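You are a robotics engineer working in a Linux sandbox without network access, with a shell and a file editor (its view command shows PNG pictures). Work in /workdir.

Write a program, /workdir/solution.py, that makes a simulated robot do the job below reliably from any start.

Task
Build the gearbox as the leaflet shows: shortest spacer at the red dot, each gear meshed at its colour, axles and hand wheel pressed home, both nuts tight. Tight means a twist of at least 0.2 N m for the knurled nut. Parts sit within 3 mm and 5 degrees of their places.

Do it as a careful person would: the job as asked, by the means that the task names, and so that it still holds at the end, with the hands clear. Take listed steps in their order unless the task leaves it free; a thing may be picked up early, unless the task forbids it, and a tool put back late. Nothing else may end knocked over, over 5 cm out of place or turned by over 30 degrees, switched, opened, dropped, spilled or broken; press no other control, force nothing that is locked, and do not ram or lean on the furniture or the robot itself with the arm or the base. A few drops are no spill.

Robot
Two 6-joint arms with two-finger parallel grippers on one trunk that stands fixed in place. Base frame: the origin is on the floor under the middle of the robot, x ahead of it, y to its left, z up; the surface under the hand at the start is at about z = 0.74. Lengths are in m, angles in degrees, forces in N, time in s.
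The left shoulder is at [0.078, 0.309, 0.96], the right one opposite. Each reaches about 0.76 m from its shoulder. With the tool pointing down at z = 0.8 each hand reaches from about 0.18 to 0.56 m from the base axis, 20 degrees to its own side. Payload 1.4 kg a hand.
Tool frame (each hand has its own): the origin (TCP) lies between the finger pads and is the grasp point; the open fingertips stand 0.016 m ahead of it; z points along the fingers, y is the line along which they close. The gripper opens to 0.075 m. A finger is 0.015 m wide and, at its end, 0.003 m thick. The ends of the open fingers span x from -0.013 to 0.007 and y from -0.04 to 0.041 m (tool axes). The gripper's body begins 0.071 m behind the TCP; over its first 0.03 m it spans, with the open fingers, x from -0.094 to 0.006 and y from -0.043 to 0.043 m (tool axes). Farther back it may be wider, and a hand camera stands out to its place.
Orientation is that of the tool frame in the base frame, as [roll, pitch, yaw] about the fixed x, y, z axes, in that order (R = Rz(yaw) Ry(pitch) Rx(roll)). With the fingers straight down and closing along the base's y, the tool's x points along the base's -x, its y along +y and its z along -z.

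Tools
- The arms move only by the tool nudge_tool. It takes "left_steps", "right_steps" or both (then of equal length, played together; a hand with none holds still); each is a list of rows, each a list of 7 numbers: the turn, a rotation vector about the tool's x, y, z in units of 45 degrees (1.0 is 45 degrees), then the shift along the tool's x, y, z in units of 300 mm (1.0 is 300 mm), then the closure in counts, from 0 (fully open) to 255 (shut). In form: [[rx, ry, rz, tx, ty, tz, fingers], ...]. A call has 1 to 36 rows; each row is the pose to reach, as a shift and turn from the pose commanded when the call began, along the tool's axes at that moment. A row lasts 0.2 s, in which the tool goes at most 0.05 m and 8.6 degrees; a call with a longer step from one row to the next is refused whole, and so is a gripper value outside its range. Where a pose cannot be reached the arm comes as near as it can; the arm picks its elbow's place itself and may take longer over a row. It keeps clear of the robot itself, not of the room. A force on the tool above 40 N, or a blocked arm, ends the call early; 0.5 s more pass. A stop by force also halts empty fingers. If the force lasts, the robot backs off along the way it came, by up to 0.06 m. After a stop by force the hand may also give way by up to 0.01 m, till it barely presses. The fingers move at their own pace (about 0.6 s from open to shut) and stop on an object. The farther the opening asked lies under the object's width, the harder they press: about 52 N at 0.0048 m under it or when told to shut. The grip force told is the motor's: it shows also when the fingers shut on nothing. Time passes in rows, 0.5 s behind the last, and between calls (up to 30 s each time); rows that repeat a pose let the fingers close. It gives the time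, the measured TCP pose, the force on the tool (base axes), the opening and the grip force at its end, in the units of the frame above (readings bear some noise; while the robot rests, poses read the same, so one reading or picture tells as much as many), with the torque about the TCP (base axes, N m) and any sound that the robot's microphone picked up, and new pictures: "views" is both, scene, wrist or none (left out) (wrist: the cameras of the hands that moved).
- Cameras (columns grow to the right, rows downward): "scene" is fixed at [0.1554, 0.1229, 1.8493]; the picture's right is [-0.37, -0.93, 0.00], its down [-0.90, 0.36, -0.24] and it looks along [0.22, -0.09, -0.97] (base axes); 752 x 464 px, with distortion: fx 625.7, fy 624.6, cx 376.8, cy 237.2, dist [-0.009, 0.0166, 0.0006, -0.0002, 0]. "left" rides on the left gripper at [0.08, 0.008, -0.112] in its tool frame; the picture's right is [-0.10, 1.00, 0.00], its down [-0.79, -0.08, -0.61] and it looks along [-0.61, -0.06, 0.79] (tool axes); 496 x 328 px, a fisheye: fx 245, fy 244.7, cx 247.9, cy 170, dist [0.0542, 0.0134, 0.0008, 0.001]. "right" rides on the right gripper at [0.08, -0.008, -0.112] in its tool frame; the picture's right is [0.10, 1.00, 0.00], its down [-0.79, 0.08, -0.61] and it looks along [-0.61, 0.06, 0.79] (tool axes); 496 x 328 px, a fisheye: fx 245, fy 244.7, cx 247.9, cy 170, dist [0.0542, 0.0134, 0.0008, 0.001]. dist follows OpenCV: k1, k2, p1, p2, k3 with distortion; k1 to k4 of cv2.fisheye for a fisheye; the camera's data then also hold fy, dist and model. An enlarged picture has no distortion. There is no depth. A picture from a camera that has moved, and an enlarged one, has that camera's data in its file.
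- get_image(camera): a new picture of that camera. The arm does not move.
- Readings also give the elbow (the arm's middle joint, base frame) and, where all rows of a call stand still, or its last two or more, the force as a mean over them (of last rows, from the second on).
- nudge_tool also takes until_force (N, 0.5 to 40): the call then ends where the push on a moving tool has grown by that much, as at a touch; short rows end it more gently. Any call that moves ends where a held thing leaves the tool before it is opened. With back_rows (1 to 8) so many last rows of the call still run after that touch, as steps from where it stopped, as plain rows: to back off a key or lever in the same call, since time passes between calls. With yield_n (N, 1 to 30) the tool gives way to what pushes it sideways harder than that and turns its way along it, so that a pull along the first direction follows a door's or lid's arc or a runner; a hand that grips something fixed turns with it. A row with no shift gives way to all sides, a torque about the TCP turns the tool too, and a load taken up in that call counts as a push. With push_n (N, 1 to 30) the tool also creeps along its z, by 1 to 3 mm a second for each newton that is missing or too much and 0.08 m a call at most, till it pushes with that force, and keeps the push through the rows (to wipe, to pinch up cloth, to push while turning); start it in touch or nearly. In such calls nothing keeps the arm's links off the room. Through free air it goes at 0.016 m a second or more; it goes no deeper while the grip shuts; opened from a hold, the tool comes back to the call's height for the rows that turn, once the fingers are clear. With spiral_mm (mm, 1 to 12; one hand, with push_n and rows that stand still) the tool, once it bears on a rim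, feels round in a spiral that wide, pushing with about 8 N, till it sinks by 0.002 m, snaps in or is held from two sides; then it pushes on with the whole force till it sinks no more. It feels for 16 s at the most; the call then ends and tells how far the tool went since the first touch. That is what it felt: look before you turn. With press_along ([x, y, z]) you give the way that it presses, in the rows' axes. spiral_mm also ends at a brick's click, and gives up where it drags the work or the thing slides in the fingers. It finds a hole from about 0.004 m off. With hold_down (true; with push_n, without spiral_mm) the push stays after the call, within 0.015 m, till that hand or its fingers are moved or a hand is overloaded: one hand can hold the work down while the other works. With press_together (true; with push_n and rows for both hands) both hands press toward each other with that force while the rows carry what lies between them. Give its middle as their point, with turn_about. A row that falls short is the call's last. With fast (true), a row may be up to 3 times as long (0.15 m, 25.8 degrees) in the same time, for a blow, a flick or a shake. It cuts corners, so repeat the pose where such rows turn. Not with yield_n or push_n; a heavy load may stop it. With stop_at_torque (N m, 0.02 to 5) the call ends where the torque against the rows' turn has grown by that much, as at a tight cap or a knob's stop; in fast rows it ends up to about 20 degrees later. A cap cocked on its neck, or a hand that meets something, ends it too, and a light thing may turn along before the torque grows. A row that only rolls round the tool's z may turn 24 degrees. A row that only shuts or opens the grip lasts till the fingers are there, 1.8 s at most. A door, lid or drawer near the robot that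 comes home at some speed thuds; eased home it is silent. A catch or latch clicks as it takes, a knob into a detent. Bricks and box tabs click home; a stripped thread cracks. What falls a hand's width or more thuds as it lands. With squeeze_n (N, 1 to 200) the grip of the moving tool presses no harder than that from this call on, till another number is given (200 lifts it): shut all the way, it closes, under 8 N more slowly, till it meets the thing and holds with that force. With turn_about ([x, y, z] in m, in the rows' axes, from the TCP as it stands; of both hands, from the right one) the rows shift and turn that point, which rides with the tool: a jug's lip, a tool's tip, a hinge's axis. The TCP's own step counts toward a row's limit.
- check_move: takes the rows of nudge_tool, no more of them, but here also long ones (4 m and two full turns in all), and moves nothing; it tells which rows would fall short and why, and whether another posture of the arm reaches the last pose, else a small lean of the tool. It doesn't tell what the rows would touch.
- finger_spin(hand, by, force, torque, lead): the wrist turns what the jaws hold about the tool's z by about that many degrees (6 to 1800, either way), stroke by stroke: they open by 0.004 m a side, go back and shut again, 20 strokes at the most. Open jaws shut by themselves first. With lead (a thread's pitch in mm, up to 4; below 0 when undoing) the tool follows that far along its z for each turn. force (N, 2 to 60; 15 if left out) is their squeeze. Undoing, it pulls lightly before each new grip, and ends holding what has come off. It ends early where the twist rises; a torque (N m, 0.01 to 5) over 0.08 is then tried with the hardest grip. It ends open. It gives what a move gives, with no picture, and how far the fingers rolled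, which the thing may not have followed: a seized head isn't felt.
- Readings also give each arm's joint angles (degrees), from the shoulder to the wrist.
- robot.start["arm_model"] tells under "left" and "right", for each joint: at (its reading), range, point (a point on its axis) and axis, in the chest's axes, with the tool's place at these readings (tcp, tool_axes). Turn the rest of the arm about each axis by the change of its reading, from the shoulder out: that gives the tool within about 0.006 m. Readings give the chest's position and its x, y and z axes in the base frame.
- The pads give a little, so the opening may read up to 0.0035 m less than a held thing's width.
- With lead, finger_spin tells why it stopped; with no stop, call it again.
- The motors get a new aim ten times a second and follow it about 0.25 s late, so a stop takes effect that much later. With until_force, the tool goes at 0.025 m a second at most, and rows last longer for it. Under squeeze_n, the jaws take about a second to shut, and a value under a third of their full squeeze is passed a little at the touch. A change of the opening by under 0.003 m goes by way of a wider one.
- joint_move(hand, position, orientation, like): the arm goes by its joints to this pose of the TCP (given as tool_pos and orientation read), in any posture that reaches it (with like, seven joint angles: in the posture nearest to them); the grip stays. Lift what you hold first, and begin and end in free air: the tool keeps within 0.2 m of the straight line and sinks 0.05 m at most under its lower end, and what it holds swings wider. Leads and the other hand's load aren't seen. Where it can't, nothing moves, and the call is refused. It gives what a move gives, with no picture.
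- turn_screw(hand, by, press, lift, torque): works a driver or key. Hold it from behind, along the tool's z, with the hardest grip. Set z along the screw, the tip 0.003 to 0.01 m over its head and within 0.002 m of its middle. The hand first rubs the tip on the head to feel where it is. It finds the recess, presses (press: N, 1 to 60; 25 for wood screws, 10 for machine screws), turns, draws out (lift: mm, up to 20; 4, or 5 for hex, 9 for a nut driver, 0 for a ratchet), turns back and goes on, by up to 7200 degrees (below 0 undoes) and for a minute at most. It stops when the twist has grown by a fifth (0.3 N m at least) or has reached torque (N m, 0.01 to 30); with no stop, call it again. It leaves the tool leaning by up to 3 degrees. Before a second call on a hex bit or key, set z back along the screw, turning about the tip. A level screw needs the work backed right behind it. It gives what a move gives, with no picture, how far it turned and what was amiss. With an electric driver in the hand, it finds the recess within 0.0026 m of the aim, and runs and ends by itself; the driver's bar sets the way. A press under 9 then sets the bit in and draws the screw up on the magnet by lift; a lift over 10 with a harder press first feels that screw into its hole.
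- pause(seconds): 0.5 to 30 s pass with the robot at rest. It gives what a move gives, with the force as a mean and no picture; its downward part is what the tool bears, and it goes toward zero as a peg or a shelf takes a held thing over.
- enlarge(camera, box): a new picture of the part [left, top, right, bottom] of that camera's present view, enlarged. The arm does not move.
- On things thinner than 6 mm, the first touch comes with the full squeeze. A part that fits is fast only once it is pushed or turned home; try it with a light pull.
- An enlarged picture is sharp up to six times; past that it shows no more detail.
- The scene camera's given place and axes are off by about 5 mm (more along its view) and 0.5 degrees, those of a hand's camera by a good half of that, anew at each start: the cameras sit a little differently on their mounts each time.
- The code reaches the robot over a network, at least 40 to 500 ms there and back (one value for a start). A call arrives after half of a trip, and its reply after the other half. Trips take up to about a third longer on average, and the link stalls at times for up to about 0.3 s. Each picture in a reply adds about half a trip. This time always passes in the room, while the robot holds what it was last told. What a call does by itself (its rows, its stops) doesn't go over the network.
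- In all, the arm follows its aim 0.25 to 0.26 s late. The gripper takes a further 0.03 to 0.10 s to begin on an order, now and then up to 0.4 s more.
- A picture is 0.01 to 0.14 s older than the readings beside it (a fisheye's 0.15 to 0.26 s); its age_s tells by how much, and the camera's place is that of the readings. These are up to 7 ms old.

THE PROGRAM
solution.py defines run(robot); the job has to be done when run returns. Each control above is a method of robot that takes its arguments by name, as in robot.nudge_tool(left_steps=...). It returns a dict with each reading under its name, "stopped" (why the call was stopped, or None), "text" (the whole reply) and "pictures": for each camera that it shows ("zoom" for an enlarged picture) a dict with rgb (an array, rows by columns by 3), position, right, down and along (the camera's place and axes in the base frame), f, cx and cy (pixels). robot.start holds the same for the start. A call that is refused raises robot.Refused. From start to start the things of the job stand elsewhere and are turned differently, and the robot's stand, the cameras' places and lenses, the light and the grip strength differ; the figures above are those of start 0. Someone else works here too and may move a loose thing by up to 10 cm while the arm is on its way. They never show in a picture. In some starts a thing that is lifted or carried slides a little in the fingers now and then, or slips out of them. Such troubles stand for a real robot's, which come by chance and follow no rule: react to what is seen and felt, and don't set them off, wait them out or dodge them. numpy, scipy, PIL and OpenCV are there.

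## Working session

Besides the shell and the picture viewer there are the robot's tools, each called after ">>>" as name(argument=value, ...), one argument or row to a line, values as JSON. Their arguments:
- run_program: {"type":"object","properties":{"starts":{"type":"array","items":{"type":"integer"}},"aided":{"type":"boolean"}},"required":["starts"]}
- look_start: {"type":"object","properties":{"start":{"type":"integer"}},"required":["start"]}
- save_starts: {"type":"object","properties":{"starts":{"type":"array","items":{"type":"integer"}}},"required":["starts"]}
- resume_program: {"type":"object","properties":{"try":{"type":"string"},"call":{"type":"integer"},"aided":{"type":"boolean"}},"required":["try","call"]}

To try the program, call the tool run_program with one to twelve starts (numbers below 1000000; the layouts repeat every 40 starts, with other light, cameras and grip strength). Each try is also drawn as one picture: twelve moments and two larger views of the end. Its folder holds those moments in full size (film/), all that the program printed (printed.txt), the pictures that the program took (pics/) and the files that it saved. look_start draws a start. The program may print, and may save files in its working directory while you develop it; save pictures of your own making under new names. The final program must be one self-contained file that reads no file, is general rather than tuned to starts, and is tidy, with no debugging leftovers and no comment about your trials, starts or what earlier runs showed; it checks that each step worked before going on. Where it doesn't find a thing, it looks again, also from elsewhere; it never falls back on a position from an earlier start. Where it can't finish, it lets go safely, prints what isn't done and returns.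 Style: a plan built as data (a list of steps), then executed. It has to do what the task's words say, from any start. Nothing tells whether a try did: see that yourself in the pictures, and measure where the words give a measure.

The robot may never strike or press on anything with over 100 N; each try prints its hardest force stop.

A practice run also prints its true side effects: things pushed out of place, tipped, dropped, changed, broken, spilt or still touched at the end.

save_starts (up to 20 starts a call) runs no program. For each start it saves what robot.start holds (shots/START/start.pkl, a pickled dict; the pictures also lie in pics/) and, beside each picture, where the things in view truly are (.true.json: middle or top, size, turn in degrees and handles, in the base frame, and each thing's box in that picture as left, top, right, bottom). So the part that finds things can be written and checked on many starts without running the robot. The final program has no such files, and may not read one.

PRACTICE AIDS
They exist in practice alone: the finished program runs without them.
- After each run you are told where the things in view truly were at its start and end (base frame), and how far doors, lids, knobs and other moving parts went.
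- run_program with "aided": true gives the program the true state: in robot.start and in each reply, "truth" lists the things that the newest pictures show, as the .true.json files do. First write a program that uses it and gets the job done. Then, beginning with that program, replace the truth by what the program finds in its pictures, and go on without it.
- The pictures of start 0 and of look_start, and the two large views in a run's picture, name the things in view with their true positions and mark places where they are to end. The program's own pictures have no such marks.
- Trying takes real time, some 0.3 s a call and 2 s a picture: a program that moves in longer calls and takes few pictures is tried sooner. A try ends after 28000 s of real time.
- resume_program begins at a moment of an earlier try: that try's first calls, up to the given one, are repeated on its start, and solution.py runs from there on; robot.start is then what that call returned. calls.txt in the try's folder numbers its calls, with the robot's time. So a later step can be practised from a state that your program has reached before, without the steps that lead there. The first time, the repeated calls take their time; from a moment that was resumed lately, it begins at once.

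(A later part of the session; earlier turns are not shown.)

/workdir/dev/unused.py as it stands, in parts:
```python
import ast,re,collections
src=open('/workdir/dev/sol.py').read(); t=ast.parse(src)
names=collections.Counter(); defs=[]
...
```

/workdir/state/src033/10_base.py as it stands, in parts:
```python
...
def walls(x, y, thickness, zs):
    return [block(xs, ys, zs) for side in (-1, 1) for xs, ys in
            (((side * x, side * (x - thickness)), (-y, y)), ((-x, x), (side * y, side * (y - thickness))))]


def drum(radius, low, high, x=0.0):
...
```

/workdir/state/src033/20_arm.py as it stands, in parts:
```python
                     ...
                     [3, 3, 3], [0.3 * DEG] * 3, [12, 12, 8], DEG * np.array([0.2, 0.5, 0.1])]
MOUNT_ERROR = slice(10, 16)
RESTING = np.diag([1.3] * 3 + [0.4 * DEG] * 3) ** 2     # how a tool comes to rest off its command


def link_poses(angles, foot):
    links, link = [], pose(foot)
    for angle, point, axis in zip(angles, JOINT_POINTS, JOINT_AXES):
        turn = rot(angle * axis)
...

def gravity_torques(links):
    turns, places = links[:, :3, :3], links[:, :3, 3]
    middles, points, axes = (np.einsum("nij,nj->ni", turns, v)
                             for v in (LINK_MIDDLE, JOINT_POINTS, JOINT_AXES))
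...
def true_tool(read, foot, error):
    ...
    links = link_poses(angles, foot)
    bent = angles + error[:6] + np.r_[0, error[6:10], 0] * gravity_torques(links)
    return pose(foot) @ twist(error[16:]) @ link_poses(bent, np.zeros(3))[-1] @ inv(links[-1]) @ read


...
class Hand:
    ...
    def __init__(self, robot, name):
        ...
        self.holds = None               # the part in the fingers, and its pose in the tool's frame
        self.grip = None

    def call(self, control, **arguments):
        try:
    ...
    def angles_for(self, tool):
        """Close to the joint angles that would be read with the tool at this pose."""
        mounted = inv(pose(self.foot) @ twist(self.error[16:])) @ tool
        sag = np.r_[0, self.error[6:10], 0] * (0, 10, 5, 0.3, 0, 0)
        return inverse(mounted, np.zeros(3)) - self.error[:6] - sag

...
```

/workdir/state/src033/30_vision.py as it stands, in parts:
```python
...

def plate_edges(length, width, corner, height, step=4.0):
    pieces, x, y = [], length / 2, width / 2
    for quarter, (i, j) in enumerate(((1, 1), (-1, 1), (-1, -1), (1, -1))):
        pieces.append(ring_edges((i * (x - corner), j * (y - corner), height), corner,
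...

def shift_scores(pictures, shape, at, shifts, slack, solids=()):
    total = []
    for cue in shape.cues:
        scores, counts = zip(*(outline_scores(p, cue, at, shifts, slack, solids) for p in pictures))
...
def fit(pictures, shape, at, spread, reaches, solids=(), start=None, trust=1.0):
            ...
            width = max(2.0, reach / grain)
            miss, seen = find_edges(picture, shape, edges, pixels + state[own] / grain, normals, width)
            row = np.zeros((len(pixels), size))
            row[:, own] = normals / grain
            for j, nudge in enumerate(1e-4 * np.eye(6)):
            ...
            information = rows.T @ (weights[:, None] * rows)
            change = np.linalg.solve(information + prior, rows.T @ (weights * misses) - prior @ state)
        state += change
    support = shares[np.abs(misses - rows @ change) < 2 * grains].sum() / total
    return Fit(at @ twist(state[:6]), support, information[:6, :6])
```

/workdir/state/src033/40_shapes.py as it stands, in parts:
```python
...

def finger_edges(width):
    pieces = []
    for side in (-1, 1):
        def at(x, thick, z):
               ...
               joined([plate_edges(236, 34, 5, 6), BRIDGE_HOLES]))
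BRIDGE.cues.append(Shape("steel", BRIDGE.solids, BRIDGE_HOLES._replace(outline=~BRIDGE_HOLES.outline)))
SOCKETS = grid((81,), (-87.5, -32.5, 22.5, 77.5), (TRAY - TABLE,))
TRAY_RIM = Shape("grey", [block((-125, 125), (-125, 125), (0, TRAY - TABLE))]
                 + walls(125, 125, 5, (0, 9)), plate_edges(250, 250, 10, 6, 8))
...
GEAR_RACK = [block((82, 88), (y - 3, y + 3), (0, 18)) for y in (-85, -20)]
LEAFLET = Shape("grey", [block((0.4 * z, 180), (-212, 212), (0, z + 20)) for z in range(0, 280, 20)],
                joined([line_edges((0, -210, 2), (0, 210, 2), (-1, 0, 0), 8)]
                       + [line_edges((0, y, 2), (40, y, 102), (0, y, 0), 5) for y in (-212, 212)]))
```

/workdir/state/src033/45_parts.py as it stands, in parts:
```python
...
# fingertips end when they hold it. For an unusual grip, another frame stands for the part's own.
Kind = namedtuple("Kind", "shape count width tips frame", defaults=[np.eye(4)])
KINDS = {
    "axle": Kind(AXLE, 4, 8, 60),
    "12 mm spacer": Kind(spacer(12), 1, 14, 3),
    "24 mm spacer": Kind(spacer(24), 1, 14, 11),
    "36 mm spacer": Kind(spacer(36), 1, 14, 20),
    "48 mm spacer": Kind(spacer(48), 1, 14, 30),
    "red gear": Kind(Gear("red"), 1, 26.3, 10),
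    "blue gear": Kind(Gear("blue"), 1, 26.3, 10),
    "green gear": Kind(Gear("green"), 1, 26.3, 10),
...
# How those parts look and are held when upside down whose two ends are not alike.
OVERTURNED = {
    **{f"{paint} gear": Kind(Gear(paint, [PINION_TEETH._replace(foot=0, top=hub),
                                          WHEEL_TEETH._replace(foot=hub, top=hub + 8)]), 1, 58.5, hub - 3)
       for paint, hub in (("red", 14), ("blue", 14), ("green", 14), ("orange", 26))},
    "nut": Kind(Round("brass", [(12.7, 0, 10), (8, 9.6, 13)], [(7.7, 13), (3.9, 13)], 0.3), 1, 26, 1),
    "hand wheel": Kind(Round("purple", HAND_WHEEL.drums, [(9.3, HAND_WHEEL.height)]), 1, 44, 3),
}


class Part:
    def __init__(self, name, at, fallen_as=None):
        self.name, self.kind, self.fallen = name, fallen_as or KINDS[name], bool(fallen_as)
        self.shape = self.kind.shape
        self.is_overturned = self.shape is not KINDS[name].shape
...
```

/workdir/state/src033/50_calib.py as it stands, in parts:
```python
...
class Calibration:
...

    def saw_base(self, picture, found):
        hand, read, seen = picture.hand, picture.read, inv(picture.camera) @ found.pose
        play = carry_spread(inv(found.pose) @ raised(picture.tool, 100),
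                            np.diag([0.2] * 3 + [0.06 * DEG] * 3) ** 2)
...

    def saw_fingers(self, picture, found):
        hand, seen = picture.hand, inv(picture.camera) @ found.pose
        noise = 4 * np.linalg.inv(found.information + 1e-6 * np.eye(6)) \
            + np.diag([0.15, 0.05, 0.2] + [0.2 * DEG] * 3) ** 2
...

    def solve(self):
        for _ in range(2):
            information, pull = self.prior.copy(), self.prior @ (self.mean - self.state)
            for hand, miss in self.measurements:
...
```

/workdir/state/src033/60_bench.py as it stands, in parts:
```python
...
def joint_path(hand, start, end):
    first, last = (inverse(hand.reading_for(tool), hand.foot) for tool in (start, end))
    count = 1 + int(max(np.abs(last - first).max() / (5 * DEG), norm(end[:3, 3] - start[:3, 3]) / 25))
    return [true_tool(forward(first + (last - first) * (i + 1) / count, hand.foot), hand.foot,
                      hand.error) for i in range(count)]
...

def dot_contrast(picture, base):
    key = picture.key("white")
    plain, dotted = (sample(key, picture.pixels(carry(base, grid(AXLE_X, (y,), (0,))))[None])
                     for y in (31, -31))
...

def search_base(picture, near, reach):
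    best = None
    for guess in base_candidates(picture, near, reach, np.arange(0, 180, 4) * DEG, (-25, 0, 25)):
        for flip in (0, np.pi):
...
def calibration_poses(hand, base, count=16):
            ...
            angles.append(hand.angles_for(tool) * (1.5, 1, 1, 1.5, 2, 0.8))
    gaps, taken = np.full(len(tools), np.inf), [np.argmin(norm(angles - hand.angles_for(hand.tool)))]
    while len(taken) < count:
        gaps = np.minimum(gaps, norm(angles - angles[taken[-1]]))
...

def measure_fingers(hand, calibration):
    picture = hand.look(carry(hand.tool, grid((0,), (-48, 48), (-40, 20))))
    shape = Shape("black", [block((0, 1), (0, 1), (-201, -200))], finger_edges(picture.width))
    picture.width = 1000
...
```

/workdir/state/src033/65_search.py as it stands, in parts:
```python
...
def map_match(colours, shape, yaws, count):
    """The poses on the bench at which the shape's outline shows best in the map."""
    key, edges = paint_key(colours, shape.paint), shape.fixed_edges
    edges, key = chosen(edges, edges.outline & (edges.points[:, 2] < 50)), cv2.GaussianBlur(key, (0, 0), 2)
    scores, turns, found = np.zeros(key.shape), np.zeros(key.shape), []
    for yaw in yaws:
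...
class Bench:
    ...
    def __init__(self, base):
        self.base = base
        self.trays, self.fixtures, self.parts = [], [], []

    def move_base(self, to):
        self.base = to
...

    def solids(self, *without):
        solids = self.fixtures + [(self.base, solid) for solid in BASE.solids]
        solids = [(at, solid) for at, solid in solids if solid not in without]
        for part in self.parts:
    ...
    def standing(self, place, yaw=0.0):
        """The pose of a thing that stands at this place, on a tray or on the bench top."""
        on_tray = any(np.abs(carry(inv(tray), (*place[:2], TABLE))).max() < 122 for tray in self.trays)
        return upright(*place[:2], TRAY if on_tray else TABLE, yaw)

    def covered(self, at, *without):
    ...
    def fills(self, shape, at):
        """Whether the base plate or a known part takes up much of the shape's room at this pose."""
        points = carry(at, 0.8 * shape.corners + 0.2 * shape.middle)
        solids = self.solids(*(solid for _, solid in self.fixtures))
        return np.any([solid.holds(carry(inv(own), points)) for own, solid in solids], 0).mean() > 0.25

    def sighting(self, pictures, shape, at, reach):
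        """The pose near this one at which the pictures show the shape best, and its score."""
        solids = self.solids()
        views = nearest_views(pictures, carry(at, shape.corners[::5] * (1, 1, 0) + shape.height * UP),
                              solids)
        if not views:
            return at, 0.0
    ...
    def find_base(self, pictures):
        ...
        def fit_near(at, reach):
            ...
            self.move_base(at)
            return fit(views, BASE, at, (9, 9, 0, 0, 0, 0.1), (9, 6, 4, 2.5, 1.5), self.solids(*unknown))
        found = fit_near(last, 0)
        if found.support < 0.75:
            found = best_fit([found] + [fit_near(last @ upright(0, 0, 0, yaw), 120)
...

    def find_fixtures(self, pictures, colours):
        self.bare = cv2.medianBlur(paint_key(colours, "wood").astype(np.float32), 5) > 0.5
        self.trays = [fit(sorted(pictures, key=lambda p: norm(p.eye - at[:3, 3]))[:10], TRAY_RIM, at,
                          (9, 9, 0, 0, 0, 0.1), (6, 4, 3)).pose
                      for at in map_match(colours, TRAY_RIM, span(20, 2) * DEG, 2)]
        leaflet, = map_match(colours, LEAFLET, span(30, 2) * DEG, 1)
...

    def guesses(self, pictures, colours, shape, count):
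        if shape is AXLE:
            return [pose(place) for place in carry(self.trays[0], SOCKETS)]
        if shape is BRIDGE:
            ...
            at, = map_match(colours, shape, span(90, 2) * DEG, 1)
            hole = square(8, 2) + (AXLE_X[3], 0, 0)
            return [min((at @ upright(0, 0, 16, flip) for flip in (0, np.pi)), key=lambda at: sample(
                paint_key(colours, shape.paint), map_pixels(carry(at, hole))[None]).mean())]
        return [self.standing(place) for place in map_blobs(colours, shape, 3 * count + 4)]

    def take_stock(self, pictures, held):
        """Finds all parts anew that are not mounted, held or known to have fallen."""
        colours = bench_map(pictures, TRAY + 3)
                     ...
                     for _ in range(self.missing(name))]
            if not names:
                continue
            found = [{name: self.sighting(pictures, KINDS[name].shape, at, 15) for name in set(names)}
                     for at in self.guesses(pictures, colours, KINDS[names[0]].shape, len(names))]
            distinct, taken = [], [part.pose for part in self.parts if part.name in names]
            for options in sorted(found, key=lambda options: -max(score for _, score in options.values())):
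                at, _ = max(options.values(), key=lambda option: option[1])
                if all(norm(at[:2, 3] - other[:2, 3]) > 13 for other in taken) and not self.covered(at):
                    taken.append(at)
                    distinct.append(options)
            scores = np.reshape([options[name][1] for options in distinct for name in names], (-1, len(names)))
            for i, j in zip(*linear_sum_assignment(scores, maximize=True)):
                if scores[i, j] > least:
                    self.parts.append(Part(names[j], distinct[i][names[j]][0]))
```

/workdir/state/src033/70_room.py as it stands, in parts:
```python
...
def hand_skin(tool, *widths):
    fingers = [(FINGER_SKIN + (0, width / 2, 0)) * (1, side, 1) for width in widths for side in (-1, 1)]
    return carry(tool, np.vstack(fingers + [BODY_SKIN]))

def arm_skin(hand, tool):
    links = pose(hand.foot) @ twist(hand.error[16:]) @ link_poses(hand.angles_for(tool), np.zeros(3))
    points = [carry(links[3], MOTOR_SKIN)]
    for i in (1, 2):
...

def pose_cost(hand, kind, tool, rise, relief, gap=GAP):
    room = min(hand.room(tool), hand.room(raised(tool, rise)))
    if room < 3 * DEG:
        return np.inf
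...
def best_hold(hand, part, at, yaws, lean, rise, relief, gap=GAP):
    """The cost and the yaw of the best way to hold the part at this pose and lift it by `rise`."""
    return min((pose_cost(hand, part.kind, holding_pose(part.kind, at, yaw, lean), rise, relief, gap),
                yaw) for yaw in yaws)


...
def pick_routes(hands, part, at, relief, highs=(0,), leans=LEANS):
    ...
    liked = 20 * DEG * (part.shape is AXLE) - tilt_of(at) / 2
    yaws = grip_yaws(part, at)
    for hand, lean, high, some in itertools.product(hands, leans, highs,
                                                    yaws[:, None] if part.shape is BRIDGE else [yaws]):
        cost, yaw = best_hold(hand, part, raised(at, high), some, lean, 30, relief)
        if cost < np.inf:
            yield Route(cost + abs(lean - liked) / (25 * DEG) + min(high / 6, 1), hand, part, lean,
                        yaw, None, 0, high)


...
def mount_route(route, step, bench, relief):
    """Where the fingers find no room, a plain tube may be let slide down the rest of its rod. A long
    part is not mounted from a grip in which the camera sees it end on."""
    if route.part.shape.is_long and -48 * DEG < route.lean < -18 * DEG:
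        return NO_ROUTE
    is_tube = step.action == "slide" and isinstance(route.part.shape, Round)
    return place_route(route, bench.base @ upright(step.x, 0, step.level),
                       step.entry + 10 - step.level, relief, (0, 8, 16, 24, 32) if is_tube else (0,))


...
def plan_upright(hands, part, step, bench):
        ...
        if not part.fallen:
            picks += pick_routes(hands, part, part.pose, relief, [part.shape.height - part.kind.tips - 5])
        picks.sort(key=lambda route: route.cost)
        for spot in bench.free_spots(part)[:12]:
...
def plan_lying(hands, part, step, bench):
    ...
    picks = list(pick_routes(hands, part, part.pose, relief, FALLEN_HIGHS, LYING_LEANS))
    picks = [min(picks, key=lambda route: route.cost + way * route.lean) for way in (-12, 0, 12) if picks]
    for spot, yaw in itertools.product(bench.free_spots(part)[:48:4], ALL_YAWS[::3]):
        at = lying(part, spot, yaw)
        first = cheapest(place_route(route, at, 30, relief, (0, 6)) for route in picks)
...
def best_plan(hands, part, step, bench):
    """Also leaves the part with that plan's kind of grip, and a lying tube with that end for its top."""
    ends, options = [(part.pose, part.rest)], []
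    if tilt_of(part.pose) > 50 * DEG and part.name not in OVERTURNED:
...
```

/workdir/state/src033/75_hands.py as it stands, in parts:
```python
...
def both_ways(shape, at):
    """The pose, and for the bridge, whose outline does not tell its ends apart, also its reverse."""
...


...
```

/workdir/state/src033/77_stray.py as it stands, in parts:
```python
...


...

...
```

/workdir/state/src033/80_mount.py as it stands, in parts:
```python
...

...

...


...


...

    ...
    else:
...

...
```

```bash
cd /workdir; cat > /tmp/tidy1.py <<'E'
import sys; sys.path.insert(0,'/workdir/dev')
from ed import sub
f='src/10_base.py'
sub(f,'''    return [block(xs, ys, zs) for side in (-1, 1) for xs, ys in
            (((side * x, side * (x - thickness)), (-y, y)), ((-x, x), (side * y, side * (y - thickness))))]
''','''    return [block(xs, ys, zs) for side in (-1, 1)
            for xs, ys in (((side * x, side * (x - thickness)), (-y, y)),
                           ((-x, x), (side * y, side * (y - thickness))))]
''')
f='src/20_arm.py'
sub(f,'''    return pose(foot) @ twist(error[16:]) @ link_poses(bent, np.zeros(3))[-1] @ inv(links[-1]) @ read
''','''    last_link = pose(foot) @ twist(error[ARM_ERROR]) @ link_poses(bent, np.zeros(3))[-1]
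    return last_link @ inv(links[-1]) @ read
''')
sub(f,'MOUNT_ERROR = slice(10, 16)\n','''JOINT_ERROR, SAG_ERROR = slice(0, 6), slice(6, 10)
MOUNT_ERROR, ARM_ERROR = slice(10, 16), slice(16, 22)
''')
sub(f,'angles + error[:6] + np.r_[0, error[6:10], 0]','angles + error[JOINT_ERROR] + np.r_[0, error[SAG_ERROR], 0]')
sub(f,'twist(self.error[16:])','twist(self.error[ARM_ERROR])')
sub(f,'self.error[6:10]','self.error[SAG_ERROR]')
sub(f,'self.error[:6]','self.error[JOINT_ERROR]')
sub(f,'def link_poses(angles, foot):\n','def link_poses(angles, foot):\n    """How each link is moved from where it lies with all joints at zero."""\n')
sub(f,'def gravity_torques(links):\n','def gravity_torques(links):\n    """What each joint bears of the arm\'s own weight, in N m."""\n')
f='src/30_vision.py'
sub(f,'''            miss, seen = find_edges(picture, shape, edges, pixels + state[own] / grain, normals, width)
''','''            miss, seen = find_edges(picture, shape, edges, pixels + state[own] / grain, normals,
                                    width)
''')
sub(f,'''            change = np.linalg.solve(information + prior, rows.T @ (weights * misses) - prior @ state)
''','''            change = np.linalg.solve(information + prior,
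                                     rows.T @ (weights * misses) - prior @ state)
''')
sub(f,'def plate_edges(length, width, corner, height, step=4.0):\n','def plate_edges(length, width, corner, height, step=4.0):\n    """The rim of a level rectangle with rounded corners."""\n')
sub(f,'def shift_scores(pictures, shape, at, shifts, slack, solids=()):\n','def shift_scores(pictures, shape, at, shifts, slack, solids=()):\n    """The outline scores, as a mean over all pictures and all of the shape\'s cues."""\n')
f='src/40_shapes.py'
sub(f,'''BRIDGE.cues.append(Shape("steel", BRIDGE.solids, BRIDGE_HOLES._replace(outline=~BRIDGE_HOLES.outline)))
''','''BRIDGE.cues.append(Shape("steel", BRIDGE.solids,
                         BRIDGE_HOLES._replace(outline=~BRIDGE_HOLES.outline)))
''')
sub(f,'''LEAFLET = Shape("grey", [block((0.4 * z, 180), (-212, 212), (0, z + 20)) for z in range(0, 280, 20)],
                joined([line_edges((0, -210, 2), (0, 210, 2), (-1, 0, 0), 8)]
                       + [line_edges((0, y, 2), (40, y, 102), (0, y, 0), 5) for y in (-212, 212)]))
''','''LEAFLET = Shape("grey",
                [block((0.4 * z, 180), (-212, 212), (0, z + 20)) for z in range(0, 280, 20)],
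                joined([line_edges((0, -210, 2), (0, 210, 2), (-1, 0, 0), 8)]
                       + [line_edges((0, y, 2), (40, y, 102), (0, y, 0), 5) for y in (-212, 212)]))
''')
sub(f,'def finger_edges(width):\n','def finger_edges(width):\n    """The edges of its own fingers that a hand\'s camera sees, in the tool\'s frame."""\n')
f='src/45_parts.py'
sub(f,'''OVERTURNED = {
    **{f"{paint} gear": Kind(Gear(paint, [PINION_TEETH._replace(foot=0, top=hub),
                                          WHEEL_TEETH._replace(foot=hub, top=hub + 8)]), 1, 58.5, hub - 3)
       for paint, hub in (("red", 14), ("blue", 14), ("green", 14), ("orange", 26))},
    "nut": Kind(Round("brass", [(12.7, 0, 10), (8, 9.6, 13)], [(7.7, 13), (3.9, 13)], 0.3), 1, 26, 1),
''','''OVERTURNED = {
    "red gear": overturned_gear("red", 14),
    "blue gear": overturned_gear("blue", 14),
    "green gear": overturned_gear("green", 14),
    "orange gear": overturned_gear("orange", 26),
    "nut": Kind(Round("brass", [(12.7, 0, 10), (8, 9.6, 13)], [(7.7, 13), (3.9, 13)], 0.3),
                1, 26, 1),
''')
sub(f,'''defaults=[np.eye(4)])
KINDS = {''','''defaults=[np.eye(4)])


def overturned_gear(paint, hub):
    teeth = [PINION_TEETH._replace(foot=0, top=hub), WHEEL_TEETH._replace(foot=hub, top=hub + 8)]
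    return Kind(Gear(paint, teeth), 1, 58.5, hub - 3)


KINDS = {''')
sub(f,'class Part:\n','class Part:\n    """One of the gearbox\'s parts; a fallen one is given the kind that it was found as."""\n\n')
f='src/50_calib.py'
sub(f,'    def saw_base(self, picture, found):\n','    def saw_base(self, picture, found):\n        """Takes in a fit of the base plate, which tells where the camera stood."""\n')
sub(f,'    def saw_fingers(self, picture, found):\n','    def saw_fingers(self, picture, found):\n        """Takes in a fit of the fingers, which tells how the camera sits on its hand."""\n')
sub(f,'    def solve(self):\n','    def solve(self):\n        """Least squares over all measurements."""\n')
f='src/60_bench.py'
sub(f,'''    count = 1 + int(max(np.abs(last - first).max() / (5 * DEG), norm(end[:3, 3] - start[:3, 3]) / 25))
''','''    length = norm(end[:3, 3] - start[:3, 3])
    count = 1 + int(max(np.abs(last - first).max() / (5 * DEG), length / 25))
''')
sub(f,'''    gaps, taken = np.full(len(tools), np.inf), [np.argmin(norm(angles - hand.angles_for(hand.tool)))]
''','''    gaps = np.full(len(tools), np.inf)
    taken = [np.argmin(norm(angles - hand.angles_for(hand.tool)))]
''')
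sub(f,'def search_base(picture, near, reach):\n','def search_base(picture, near, reach):\n    """The best fit of the base plate within `reach` of a place, turned in any way, or None."""\n')
sub(f,'def measure_fingers(hand, calibration):\n','def measure_fingers(hand, calibration):\n    """Looks at the hand\'s own fingers, and tells whether they showed well enough to be used."""\n')
sub(f,'def dot_contrast(picture, base):\n','def dot_contrast(picture, base):\n    """How much darker the plate is at its dots than across from them; it tells its ends apart."""\n')
f='src/65_search.py'
sub(f,'''    key, edges = paint_key(colours, shape.paint), shape.fixed_edges
    edges, key = chosen(edges, edges.outline & (edges.points[:, 2] < 50)), cv2.GaussianBlur(key, (0, 0), 2)
''','''    key, edges = cv2.GaussianBlur(paint_key(colours, shape.paint), (0, 0), 2), shape.fixed_edges
    edges = chosen(edges, edges.outline & (edges.points[:, 2] < 50))
''')
sub(f,'''        on_tray = any(np.abs(carry(inv(tray), (*place[:2], TABLE))).max() < 122 for tray in self.trays)
''','''        on_tray = any(np.abs(carry(inv(tray), (*place[:2], TABLE))).max() < 122
                      for tray in self.trays)
''')
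sub(f,'''        """Whether the base plate or a known part takes up much of the shape's room at this pose."""
''','''        """Whether the base plate or a known part takes up much of the shape's room there."""
''')
sub(f,'''        return np.any([solid.holds(carry(inv(own), points)) for own, solid in solids], 0).mean() > 0.25
''','''        inside = np.any([solid.holds(carry(inv(own), points)) for own, solid in solids], 0)
        return inside.mean() > 0.25
''')
sub(f,'''        solids = self.solids()
        views = nearest_views(pictures, carry(at, shape.corners[::5] * (1, 1, 0) + shape.height * UP),
                              solids)
''','''        solids, top = self.solids(), shape.corners[::5] * (1, 1, 0) + shape.height * UP
        views = nearest_views(pictures, carry(at, top), solids)
''')
sub(f,'''            return fit(views, BASE, at, (9, 9, 0, 0, 0, 0.1), (9, 6, 4, 2.5, 1.5), self.solids(*unknown))
''','''            return fit(views, BASE, at, (9, 9, 0, 0, 0, 0.1), (9, 6, 4, 2.5, 1.5),
                       self.solids(*unknown))
''')
sub(f,'''    def find_fixtures(self, pictures, colours):
''','''    def find_fixtures(self, pictures, colours):
        """Finds the two trays with their racks, the leaflet, and where the bench top is bare."""
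''')
sub(f,'''        self.trays = [fit(sorted(pictures, key=lambda p: norm(p.eye - at[:3, 3]))[:10], TRAY_RIM, at,
                          (9, 9, 0, 0, 0, 0.1), (6, 4, 3)).pose
''','''        self.trays = [fit(sorted(pictures, key=lambda p: norm(p.eye - at[:3, 3]))[:10], TRAY_RIM,
                          at, (9, 9, 0, 0, 0, 0.1), (6, 4, 3)).pose
''')
sub(f,'''        self.trays, self.fixtures, self.parts = [], [], []
''','''        self.trays, self.fixtures, self.parts = [], [], []
        self.bare = None                # a map of where the bench top shows
''')
sub(f,'''    def guesses(self, pictures, colours, shape, count):
''','''    def guesses(self, pictures, colours, shape, count):
        """Poses at which so many parts of this shape may stand, and some more."""
''')
sub(f,'''    def solids(self, *without):
''','''    def solids(self, *without):
        """All that stands on the bench as (pose, solid) pairs, but for these parts and solids."""
''')
sub(f,'''            if not names:
                continue
            found = [{name: self.sighting(pictures, KINDS[name].shape, at, 15) for name in set(names)}
                     for at in self.guesses(pictures, colours, KINDS[names[0]].shape, len(names))]
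            distinct, taken = [], [part.pose for part in self.parts if part.name in names]
            for options in sorted(found, key=lambda options: -max(score for _, score in options.values())):
                at, _ = max(options.values(), key=lambda option: option[1])
                if all(norm(at[:2, 3] - other[:2, 3]) > 13 for other in taken) and not self.covered(at):
                    taken.append(at)
                    distinct.append(options)
            scores = np.reshape([options[name][1] for options in distinct for name in names], (-1, len(names)))
            for i, j in zip(*linear_sum_assignment(scores, maximize=True)):
                if scores[i, j] > least:
                    self.parts.append(Part(names[j], distinct[i][names[j]][0]))
''','''            if names:
                self.find_alike(pictures, colours, names, least)
''')
sub(f,'''    def take_stock(self, pictures, held):
''','''    def find_alike(self, pictures, colours, names, least):
        """Shares out the places at which things of one paint show among the parts of that paint."""
        found = [{name: self.sighting(pictures, KINDS[name].shape, at, 15) for name in set(names)}
                 for at in self.guesses(pictures, colours, KINDS[names[0]].shape, len(names))]
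        found.sort(key=lambda options: -max(score for _, score in options.values()))
        distinct, taken = [], [part.pose for part in self.parts if part.name in names]
        for options in found:
            at, _ = max(options.values(), key=lambda option: option[1])
            is_new = all(norm(at[:2, 3] - other[:2, 3]) > 13 for other in taken)
            if is_new and not self.covered(at):
                taken.append(at)
                distinct.append(options)
        scores = np.reshape([options[name][1] for options in distinct for name in names],
                            (-1, len(names)))
        for i, j in zip(*linear_sum_assignment(scores, maximize=True)):
            if scores[i, j] > least:
                self.parts.append(Part(names[j], distinct[i][names[j]][0]))

    def take_stock(self, pictures, held):
''')
f='src/70_room.py'
sub(f,'''    fingers = [(FINGER_SKIN + (0, width / 2, 0)) * (1, side, 1) for width in widths for side in (-1, 1)]
''','''    """Points all over the hand, with its fingers opened to each of these widths."""
    fingers = [(FINGER_SKIN + (0, width / 2, 0)) * (1, side, 1)
               for width in widths for side in (-1, 1)]
''')
sub(f,'''    links = pose(hand.foot) @ twist(hand.error[16:]) @ link_poses(hand.angles_for(tool), np.zeros(3))
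''','''    """Points on the wrist's motor and on the undersides of the upper arm and the forearm."""
    foot = pose(hand.foot) @ twist(hand.error[ARM_ERROR])
    links = foot @ link_poses(hand.angles_for(tool), np.zeros(3))
''')
sub(f,'def pose_cost(hand, kind, tool, rise, relief, gap=GAP):\n','def pose_cost(hand, kind, tool, rise, relief, gap=GAP):\n    """The higher, the nearer the hand comes to other things and its joints to their ends."""\n')
sub(f,'''    return min((pose_cost(hand, part.kind, holding_pose(part.kind, at, yaw, lean), rise, relief, gap),
                yaw) for yaw in yaws)
''','''    kind = part.kind
    return min((pose_cost(hand, kind, holding_pose(kind, at, yaw, lean), rise, relief, gap), yaw)
               for yaw in yaws)
''')
sub(f,'''    yaws = grip_yaws(part, at)
    for hand, lean, high, some in itertools.product(hands, leans, highs,
                                                    yaws[:, None] if part.shape is BRIDGE else [yaws]):
        cost, yaw = best_hold(hand, part, raised(at, high), some, lean, 30, relief)
''','''    yaws = grip_yaws(part, at)
    choices = yaws[:, None] if part.shape is BRIDGE else [yaws]
    for hand, lean, high, some in itertools.product(hands, leans, highs, choices):
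        cost, yaw = best_hold(hand, part, raised(at, high), some, lean, 30, relief)
''')
sub(f,'''    """Where the fingers find no room, a plain tube may be let slide down the rest of its rod. A long
    part is not mounted from a grip in which the camera sees it end on."""
''','''    """Where the fingers find no room, a plain tube may be let slide down the rest of its rod.
    A long part is not mounted from a grip in which the camera sees it end on."""
''')
sub(f,'''            picks += pick_routes(hands, part, part.pose, relief, [part.shape.height - part.kind.tips - 5])
''','''            at_top = part.shape.height - part.kind.tips - 5
            picks += pick_routes(hands, part, part.pose, relief, [at_top])
''')
sub(f,'''    picks = [min(picks, key=lambda route: route.cost + way * route.lean) for way in (-12, 0, 12) if picks]
''','''    picks = [min(picks, key=lambda route: route.cost + way * route.lean)
             for way in (-12, 0, 12) if picks]
''')
sub(f,'''    """Also leaves the part with that plan's kind of grip, and a lying tube with that end for its top."""
''','''    """The cheapest plan. The part is left with that plan's kind of grip, and a lying tube with
    that end for its top which the plan turns up."""
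''')
f='src/75_hands.py'
sub(f,'''    """The pose, and for the bridge, whose outline does not tell its ends apart, also its reverse."""
''','''    """The pose, and for the bridge, whose outline is alike at both ends, also its reverse."""
''')
sub(f,'''(0.5, 0.35, 0.35))):
''','''(0.5, 0.35, 0.35))):
    """Fits ever more finely; a gear's teeth are found anew for each round."""
''')
sub(f,'''        load = [(place @ hand.grip, solid) for solid in hand.holds.shape.solids] if hand.holds else []
        seen = ((pixels > (60, 25)) & (pixels < (436, 300))).all(1) & ~hidden(
            camera[:3, 3], sights, solids + load + hand_solids(place, hand.width))
        merit = 2 * seen[:len(points)].mean() + np.minimum((kinds & seen[len(points):]).sum(1), 16).mean() / 16
''','''        own = [(place @ hand.grip, solid) for solid in load] + hand_solids(place, hand.width)
        seen = ((pixels > (60, 25)) & (pixels < (436, 300))).all(1) \\
            & ~hidden(camera[:3, 3], sights, solids + own)
        counts = (kinds & seen[len(points):]).sum(1)
        merit = 2 * seen[:len(points)].mean() + np.minimum(counts, 16).mean() / 16
''')
sub(f,'''    best = (-np.inf, tool)
''','''    best, load = (-np.inf, tool), hand.holds.shape.solids if hand.holds else []
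''')
f='src/77_stray.py'
sub(f,'''    return unless(grey * key, known + [(bench.base, solid) for solid in BASE.solids[1:] + BASE_SIDES])
''','''    known += [(bench.base, solid) for solid in BASE.solids[1:] + BASE_SIDES]
    return unless(grey * key, known)
''')
sub(f,'''    axes = near[0] + span(reach, CELL[0]), near[1] + span(reach, CELL[1]), np.arange(TABLE, 848, CELL[2])
''','''    axes = (near[0] + span(reach, CELL[0]), near[1] + span(reach, CELL[1]),
            np.arange(TABLE, 848, CELL[2]))
''')
sub(f,'''        return [rot(yaw * UP) @ rot((0, pitch, 0)) for yaw in span(np.pi, step) for pitch in span(0.24, 0.06)]
''','''        return [rot(yaw * UP) @ rot((0, pitch, 0))
                for yaw in span(np.pi, step) for pitch in span(0.24, 0.06)]
''')
sub(f,'''    """Poses in which the shape fills what shows of its paint, with none beside it; the best first."""
''','''    """Poses in which the shape fills what shows of its paint, with none beside it; best first."""
''')
sub(f,'''        merit = np.sqrt(merit.clip(0)) * cv2.GaussianBlur(volume, (0, 0), shape.size / CELL[0] / 1.5)
''','''        around = cv2.GaussianBlur(volume, (0, 0), shape.size / CELL[0] / 1.5)
        merit = np.sqrt(merit.clip(0)) * around
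''')
sub(f,'''        inside = np.clip(cells[:, None] + np.round(points / CELL).astype(int), 0, np.array(volume.shape) - 1)
''','''        inside = np.clip(cells[:, None] + np.round(points / CELL).astype(int),
                         0, np.array(volume.shape) - 1)
''')
sub(f,'''        cover = filled(skin * (1 - 2.5 / half) @ turn.T) - 0.7 * filled(skin * (1 + 5 / half) @ turn.T) \\
''','''        cover = filled(skin * (1 - 2.5 / half) @ turn.T) \\
            - 0.7 * filled(skin * (1 + 5 / half) @ turn.T) \\
''')
sub(f,'''        count = sum(len(edges_in_view(picture, shape, found.pose, solids)[1]) for picture in pictures)
''','''        count = sum(len(edges_in_view(picture, shape, found.pose, solids)[1])
                    for picture in pictures)
''')
sub(f,'''    if found.support < (0.45 if kind.shape.paint in PAINTS else 0.62) or bench.fills(kind.shape, found.pose):
''','''    least = 0.45 if kind.shape.paint in PAINTS else 0.62
    if found.support < least or bench.fills(kind.shape, found.pose):
''')
f='src/80_mount.py'
sub(f,'''    """Whether the shut fingers stand as far apart as this part keeps them; their pads give a little."""
''','''    """Whether the shut fingers, whose pads give a little, stand as wide as this part is."""
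''')
sub(f,'def take(route, bench):\n','def take(route):\n    """Shuts the fingers on the route\'s part."""\n')
sub(f,'    take(route, bench)\n','    take(route)\n')
sub(f,'''    """Where the tool holds the route's part at this pose, facing as nearly as may be toward `yaw`."""
    yaws = grip_yaws(route.part, at)
    return holding_pose(route.part.kind, raised(at, route.high), yaws[np.abs(wrap(yaws - yaw)).argmin()],
                        route.lean)
''','''    """Where the tool holds the route's part at this pose, facing most nearly toward `yaw`."""
    yaws = grip_yaws(route.part, at)
    nearest = yaws[np.abs(wrap(yaws - yaw)).argmin()]
    return holding_pose(route.part.kind, raised(at, route.high), nearest, route.lean)
''')
sub(f,'''    return carry(part.pose, part.shape.corners)[:, 2].max() - carry(tool, FINGERS[1][0].corners)[:, 2].min()
''','''    top = carry(part.pose, part.shape.corners)[:, 2].max()
    return top - carry(tool, FINGERS[1][0].corners)[:, 2].min()
''')
sub(f,'def pick(route, bench):\n','def pick(route, bench):\n    """Looks at the route\'s part from near by, steers the fingers round it, and lifts it."""\n')
sub(f,'''        """Axles and the orange gear's hub have some play; the bridge also has the firm studs to meet."""
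''','''        """Axles and the orange gear's hub have play; the bridge must also meet the firm studs."""
''')
sub(f,'    def let_go(self):\n','    def let_go(self):\n        """Takes the load off, opens the fingers and lifts them clear."""\n')
f='src/85_screw.py'
sub(f,'''            return pose_cost(hand, nut.kind, holding_pose(nut.kind, seat, yaw, lean), 18, relief) < 2.2
''','''            tool = holding_pose(nut.kind, seat, yaw, lean)
            return pose_cost(hand, nut.kind, tool, 18, relief) < 2.2
''')
sub(f,'''        self.bench.seat(nut, raised(nut.seat, max(-angle / (2 * np.pi), self.step.level - nut.seat[2, 3])))
''','''        sunk = min(angle / (2 * np.pi), nut.seat[2, 3] - self.step.level)
        self.bench.seat(nut, raised(nut.seat, -sunk))
''')
f='src/90_job.py'
sub(f,'        take(route, bench)\n','        take(route)\n')
sub(f,'''            for place in stray_places(pictures, KINDS[name].shape, near, bench) if bench.missing(name) else ():
                if bench.missing(name):
''','''            if not bench.missing(name):
                break
            for place in stray_places(pictures, KINDS[name].shape, near, bench):
                if bench.missing(name):
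''')
sub(f,'''        """Finds everything anew, and with `closely` also a part for this step that does not stand."""
''','''        """Finds everything anew, and with `closely` also a part for this step that has fallen."""
''')
sub(f,'''                if norm(seat[:2, 3] - (step.x, 0)) < 4 and seat[2, 3] < step.entry - 3 and tilt_of(seat) < 0.1:
''','''                in_line = norm(seat[:2, 3] - (step.x, 0)) < 4 and tilt_of(seat) < 0.1
                if in_line and seat[2, 3] < step.entry - 3:
''')
E
cp -r src state/src033b; python3 /tmp/tidy1.py && python3 dev/build.py && awk 'length>100 {print FILENAME":"FNR": "$0}' src/*.py; python3 dev/unused.py
```

```text
src/65_search.py:178:             return [min((at @ upright(0, 0, 16, flip) for flip in (0, np.pi)), key=lambda at: sample(
src/70_room.py:52:         clear = points[:, 2:] - share * np.array(MARGINS) > self.heights[tuple(self.cells(points).T)]
src/70_room.py:170:                        step.entry + 10 - step.level, relief, (0, 8, 16, 24, 32) if is_tube else (0,))
src/77_stray.py:108:                 blocked = hidden(place - distance * sight, place + square(size / 2, size / 4), solids)
src/80_mount.py:83:     """Hooks the shut fingers over a low part that stands too far out for a grip, and pulls it in."""
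src/80_mount.py:89:         return [pose(rim + beyond * out + over * UP - turn @ (-3, 0, FINGERTIP), turn) for beyond, over
src/80_mount.py:93:         return min(min(hand.room(tool) / DEG, relief.margin(hand_skin(tool, 0))) for tool in path(turn))
unused local all_edges ['eye']
no doc: ['Job', 'run', 'note', 'all_edges', 'rated', 'run', 'run', 'mount', 'attempt', 'carry_out', 'fit_near']
```

```bash
cd /workdir; cat > /tmp/tidy2.py <<'E'
import sys; sys.path.insert(0,'/workdir/dev')
from ed import sub
f='src/65_search.py'
sub(f,'''            hole = square(8, 2) + (AXLE_X[3], 0, 0)
            return [min((at @ upright(0, 0, 16, flip) for flip in (0, np.pi)), key=lambda at: sample(
                paint_key(colours, shape.paint), map_pixels(carry(at, hole))[None]).mean())]
''','''            key, hole = paint_key(colours, shape.paint), square(8, 2) + (AXLE_X[3], 0, 0)
            return [min(both_ways(shape, raised(at, 16)),
                        key=lambda way: sample(key, map_pixels(carry(way, hole))[None]).mean())]
''')
f='src/70_room.py'
sub(f,'''        clear = points[:, 2:] - share * np.array(MARGINS) > self.heights[tuple(self.cells(points).T)]
''','''        heights = self.heights[tuple(self.cells(points).T)]
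        clear = points[:, 2:] - share * np.array(MARGINS) > heights
''')
sub(f,'''    return place_route(route, bench.base @ upright(step.x, 0, step.level),
                       step.entry + 10 - step.level, relief, (0, 8, 16, 24, 32) if is_tube else (0,))
''','''    seat, rise = bench.base @ upright(step.x, 0, step.level), step.entry + 10 - step.level
    return place_route(route, seat, rise, relief, (0, 8, 16, 24, 32) if is_tube else (0,))
''')
sub(f,'''        if cost < np.inf:
            yield Route(cost + abs(lean - liked) / (25 * DEG) + min(high / 6, 1), hand, part, lean,
                        yaw, None, 0, high)
''','''        cost += abs(lean - liked) / (25 * DEG) + min(high / 6, 1) \\
            + 2 * hand.baulked.count((part.name, lean))
        if cost < np.inf:
            yield Route(cost, hand, part, lean, yaw, None, 0, high)
''')
f='src/20_arm.py'
sub(f,'''        self.grip = None
''','''        self.grip = None
        self.baulked = []               # parts and leans at which the fingers found no room
''')
f='src/77_stray.py'
sub(f,'''                blocked = hidden(place - distance * sight, place + square(size / 2, size / 4), solids)
''','''                blocked = hidden(place - distance * sight, around, solids)
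''')
sub(f,'''    tools, solids = [], bench.solids()
''','''    tools, solids, around = [], bench.solids(), place + square(size / 2, size / 4)
''')
f='src/80_mount.py'
sub(f,'''    """Hooks the shut fingers over a low part that stands too far out for a grip, and pulls it in."""
''','''    """Hooks the shut fingers over a low part that is too far out for a grip, and pulls it in."""
''')
sub(f,'''        return [pose(rim + beyond * out + over * UP - turn @ (-3, 0, FINGERTIP), turn) for beyond, over
                in ((-10, 15), (6, 6), (6, 0), (2, -6), (-12, -6), (-28, -6), (-22, 4), (-22, 20))]
''','''        return [pose(rim + beyond * out + over * UP - turn @ (-3, 0, FINGERTIP), turn)
                for beyond, over in HOOK]
''')
sub(f,'''def draw_near(''','''# The way of a hooking fingertip: how far beyond and how far over the part's far rim it passes.
HOOK = ((-10, 15), (6, 6), (6, 0), (2, -6), (-12, -6), (-28, -6), (-22, 4), (-22, 20))


def draw_near(''')
sub(f,'''        return min(min(hand.room(tool) / DEG, relief.margin(hand_skin(tool, 0))) for tool in path(turn))
''','''        return min(min(hand.room(tool) / DEG, relief.margin(hand_skin(tool, 0)))
                   for tool in path(turn))
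''')
sub(f,'''    else:
        raise Trouble(f"the fingers do not get round''','''    else:
        hand.baulked.append((part.name, route.lean))
        raise Trouble(f"the fingers do not get round''')
sub(f,'''    def run(self):
        for aside''','''    def run(self):
        """Tries to put the part on, measuring anew each time, and lets it go once it is home."""
        for aside''')
f='src/85_screw.py'
sub(f,'''    def run(self):
''','''    def run(self):
        """The nut is tight when its twist has stopped two strokes, the second almost at once."""
''')
f='src/90_job.py'
sub(f,'class Job:\n','class Job:\n    """Carries out steps, one hand at a time, and gets over what goes wrong in them."""\n\n')
sub(f,'    def attempt(self, step):\n','    def attempt(self, step):\n        """Does what is left to do of a step, and checks that its part is home."""\n')
sub(f,'''            try:
                return self.attempt(step)
''','''            try:
                if number:
                    self.recover(step, closely=number > 1)
                return self.attempt(step)
''')
sub(f,'''                self.recover(step, closely=number > 0)
''','')
sub(f,'''    except (Trouble, robot.Refused) as trouble:
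''','''    except Exception as trouble:        # whatever the cause, the hands have to let go and withdraw
''')
sub(f,'''        except Trouble as trouble:
            print(f"The hands are not clear''','''        except Exception as trouble:
            print(f"The hands are not clear''')
E
python3 /tmp/tidy2.py && python3 dev/build.py && awk 'length>100 {print FILENAME":"FNR": "$0}' src/*.py; export OMP_NUM_THREADS=1; timeout 550 python3 dev/fake.py 033_start165 2>&1 | tail
```

```text
 [  0.    -0.     0.14   0.02   0.01  -0.     0.  ]
 [  0.    -0.     0.14   0.02   0.01  -0.     0.  ]
 [  0.    -0.     0.14   0.02   0.01  -0.     0.  ]
 [  0.    -0.     0.14   0.02   0.01  -0.     0.  ]
 [  0.    -0.     0.14   0.02   0.01  -0.     0.  ]
 [  0.    -0.     0.14   0.02   0.01  -0.     0.  ]
 [  0.    -0.     0.14   0.02   0.01  -0.     0.  ]
 [ -0.1    0.04  -7.86   0.02   0.01  -0.     0.  ]
 [  0.     0.     0.14   0.02   0.01  -0.     0.  ]
 [  0.     0.     0.14   0.03   0.01  -0.     0.  ]]
```

```bash
cd /workdir; export OMP_NUM_THREADS=1; timeout 550 python3 dev/fake.py 033_start165 2>&1 | grep -v '^ \[' | tail -30
```

```text
    R.strokes=0; job.attempt(step); print(step.part[:6],R.calls,job.route.hand.name[0],round(job.route.lean/DEG),end='; ',flush=True)
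                 ~~~~~~~~~~~^^^^^^
  File "/workdir/dev/sol.py", line 2491, in attempt
    self.mount(step)
    ~~~~~~~~~~^^^^^^
  File "/workdir/dev/sol.py", line 2451, in mount
    Mounting(route, step, bench).run()
    ~~~~~~~~~~~~~~~~~~~~~~~~~~~~~~~~^^
  File "/workdir/dev/sol.py", line 2250, in run
    self.approach()
    ~~~~~~~~~~~~~^^
  File "/workdir/dev/sol.py", line 2164, in approach
    travel(hand, viewpoint(hand, self.tool_at(height), marks, bench), bench)
    ~~~~~~^^^^^^^^^^^^^^^^^^^^^^^^^^^^^^^^^^^^^^^^^^^^^^^^^^^^^^^^^^^^^^^^^^
  File "/workdir/dev/sol.py", line 1451, in travel
    if hand.move(*path, goal, **options):
       ~~~~~~~~~^^^^^^^^^^^^^^^^^^^^^^^^
  File "/workdir/dev/sol.py", line 386, in move
    return self.send(aims + aims[-1:] * (step > 5), opening, **options)
           ~~~~~~~~~^^^^^^^^^^^^^^^^^^^^^^^^^^^^^^^^^^^^^^^^^^^^^^^^^^^
  File "/workdir/dev/sol.py", line 368, in send
    reply = self.note(self.call("nudge_tool", **{self.name + "_steps": rows}, **options))
                      ~~~~~~~~~^^^^^^^^^^^^^^^^^^^^^^^^^^^^^^^^^^^^^^^^^^^^^^^^^^^^^^^^^
  File "/workdir/dev/sol.py", line 317, in call
    return getattr(self.robot, control)(**arguments)
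           ~~~~~~~~~~~~~~~~~~~~~~~~~~~~^^^^^^^^^^^^^
  File "/workdir/dev/fake.py", line 16, in call
    d=np.diff(np.vstack([np.zeros(7),rows]),axis=0); assert norm(d[:,3:6]).max()*300<50 and norm(d[:,:3]).max()*45<8.6*1.6,d
                                                            ^^^^^^^^^^^^^^^^^^^^^^^^^^^^^^^^^^^^^^^^^^^^^^^^^^^^^^^^^^^^^^
AssertionError: [[  0.01   0.    -0.    -0.    -0.    -0.07 255.  ]
```

```bash
cd /workdir; export OMP_NUM_THREADS=1; cat > /tmp/flip.py <<'E'
import pickle,glob,numpy as np
for d in sorted(glob.glob('/workdir/runs/033_*')):
    f=open(d+'/calls.pkl','rb'); pickle.load(f); n=0; mx=0
    while True:
        try: name,k,r=pickle.load(f)
        except EOFError: break
        n+=1
        if isinstance(r,str): print(d,n,'REFUSED',r)
        if name=='nudge_tool':
            rows=np.array(k.get('left_steps') or k.get('right_steps')); dd=np.linalg.norm(np.diff(np.vstack([np.zeros(7),rows]),axis=0)[:,:3],axis=1)
            mx=max(mx,np.linalg.norm(rows[:,:3],axis=1).max()*45)
            if dd.max()>1: print(d[-12:],n,'flip',r['stopped'] if not isinstance(r,str) else r)
    print(d[-12:],n,'max turn %.0f'%mx)
E
python3 /tmp/flip.py
```

```text
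033_start161 711 max turn 162
033_start162 711 max turn 172
033_start163 793 max turn 160
033_start165 22 flip None
033_start165 240 flip None
033_start165 247 flip None
033_start165 884 max turn 178
033_start166 67 flip None
033_start166 745 max turn 178
033_start167 913 max turn 169
033_start168 787 max turn 174
033_start172 66 flip None
033_start172 738 max turn 177
033_start174 859 max turn 161
033_start176 750 max turn 160
033_start178 766 max turn 160
033_start179 786 max turn 161
```

```bash
cd /workdir; export OMP_NUM_THREADS=1; python3 - <<'E'
import sys; sys.path.insert(0,'dev')
from ed import sub
sub('dev/fake.py',"norm(d[:,:3]).max()*45<8.6*1.6,d","(lambda q:(q[:-1].inv()*q[1:]).magnitude().max())(Rotation.from_rotvec(np.vstack([np.zeros(3),rows[:,:3]])*45*DEG))<8.6*DEG,d")
E
timeout 550 python3 dev/fake.py 033_start165 033_start174 2>&1 | grep -v '^ \[' | tail -30; python3 dev/build.py final; wc solution.py; grep -n -i -E "start|trial|run |debug|TODO|open\(" solution.py | grep -v "start\b.*=\|def \|(start\|start)\|start,\|start\[\| start " | head -20
```

```text
033_start165 104 18 30s
axle 27 l 20; axle 54 l 20; axle 81 l 25; axle 108 l 25; 12 mm  133 l 15; 24 mm  160 l 0; 36 mm  185 l 20; 48 mm  210 l 25; red ge 235 l 40; blue g 260 r 55; green  286 l 25; orange 308 l 55; pillar 335 r 35; pillar 375 l 35; bridge 397 l 10; nut 509 r 35; nut 617 l 50; hand w 644 l 30; 100s
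033_start174 99 18 28s
axle 27 l 25; axle 54 l 25; axle 81 l 25; axle 108 l 35; 12 mm  133 l 0; 24 mm  158 l 20; 36 mm  183 l 25; 48 mm  208 l 45; red ge 235 r 45; blue g 259 r 40; green  285 l 25; orange 309 r 45; pillar 334 r 25; pillar 359 r 55; bridge 383 l 20; nut 494 r 25; Traceback (most recent call last):
  File "/workdir/dev/fake.py", line 28, in <module>
    R.strokes=0; job.attempt(step); print(step.part[:6],R.calls,job.route.hand.name[0],round(job.route.lean/DEG),end='; ',flush=True)
                 ~~~~~~~~~~~^^^^^^
  File "/workdir/dev/sol.py", line 2499, in attempt
    raise Trouble(f"the {step.part} stands too high")
sol.Trouble: the nut stands too high
  2562  14442 119176 solution.py
643:    """Fits the shape's pose to its edges, beginning at `start`. `spread` says how far from `at` it
1721:        starts = [best_shift([picture], BASE, level @ upright(0, 0, 0, yaw), shifts, 2, solids)[0]
1723:        found = best_fit([found] + [each for each in map(fit_from, starts) if each.support > 0.85])
```

```bash
cd /workdir; cp -r src state/src034; cp solution.py state/solution034.py
```

```text
(no output)
```

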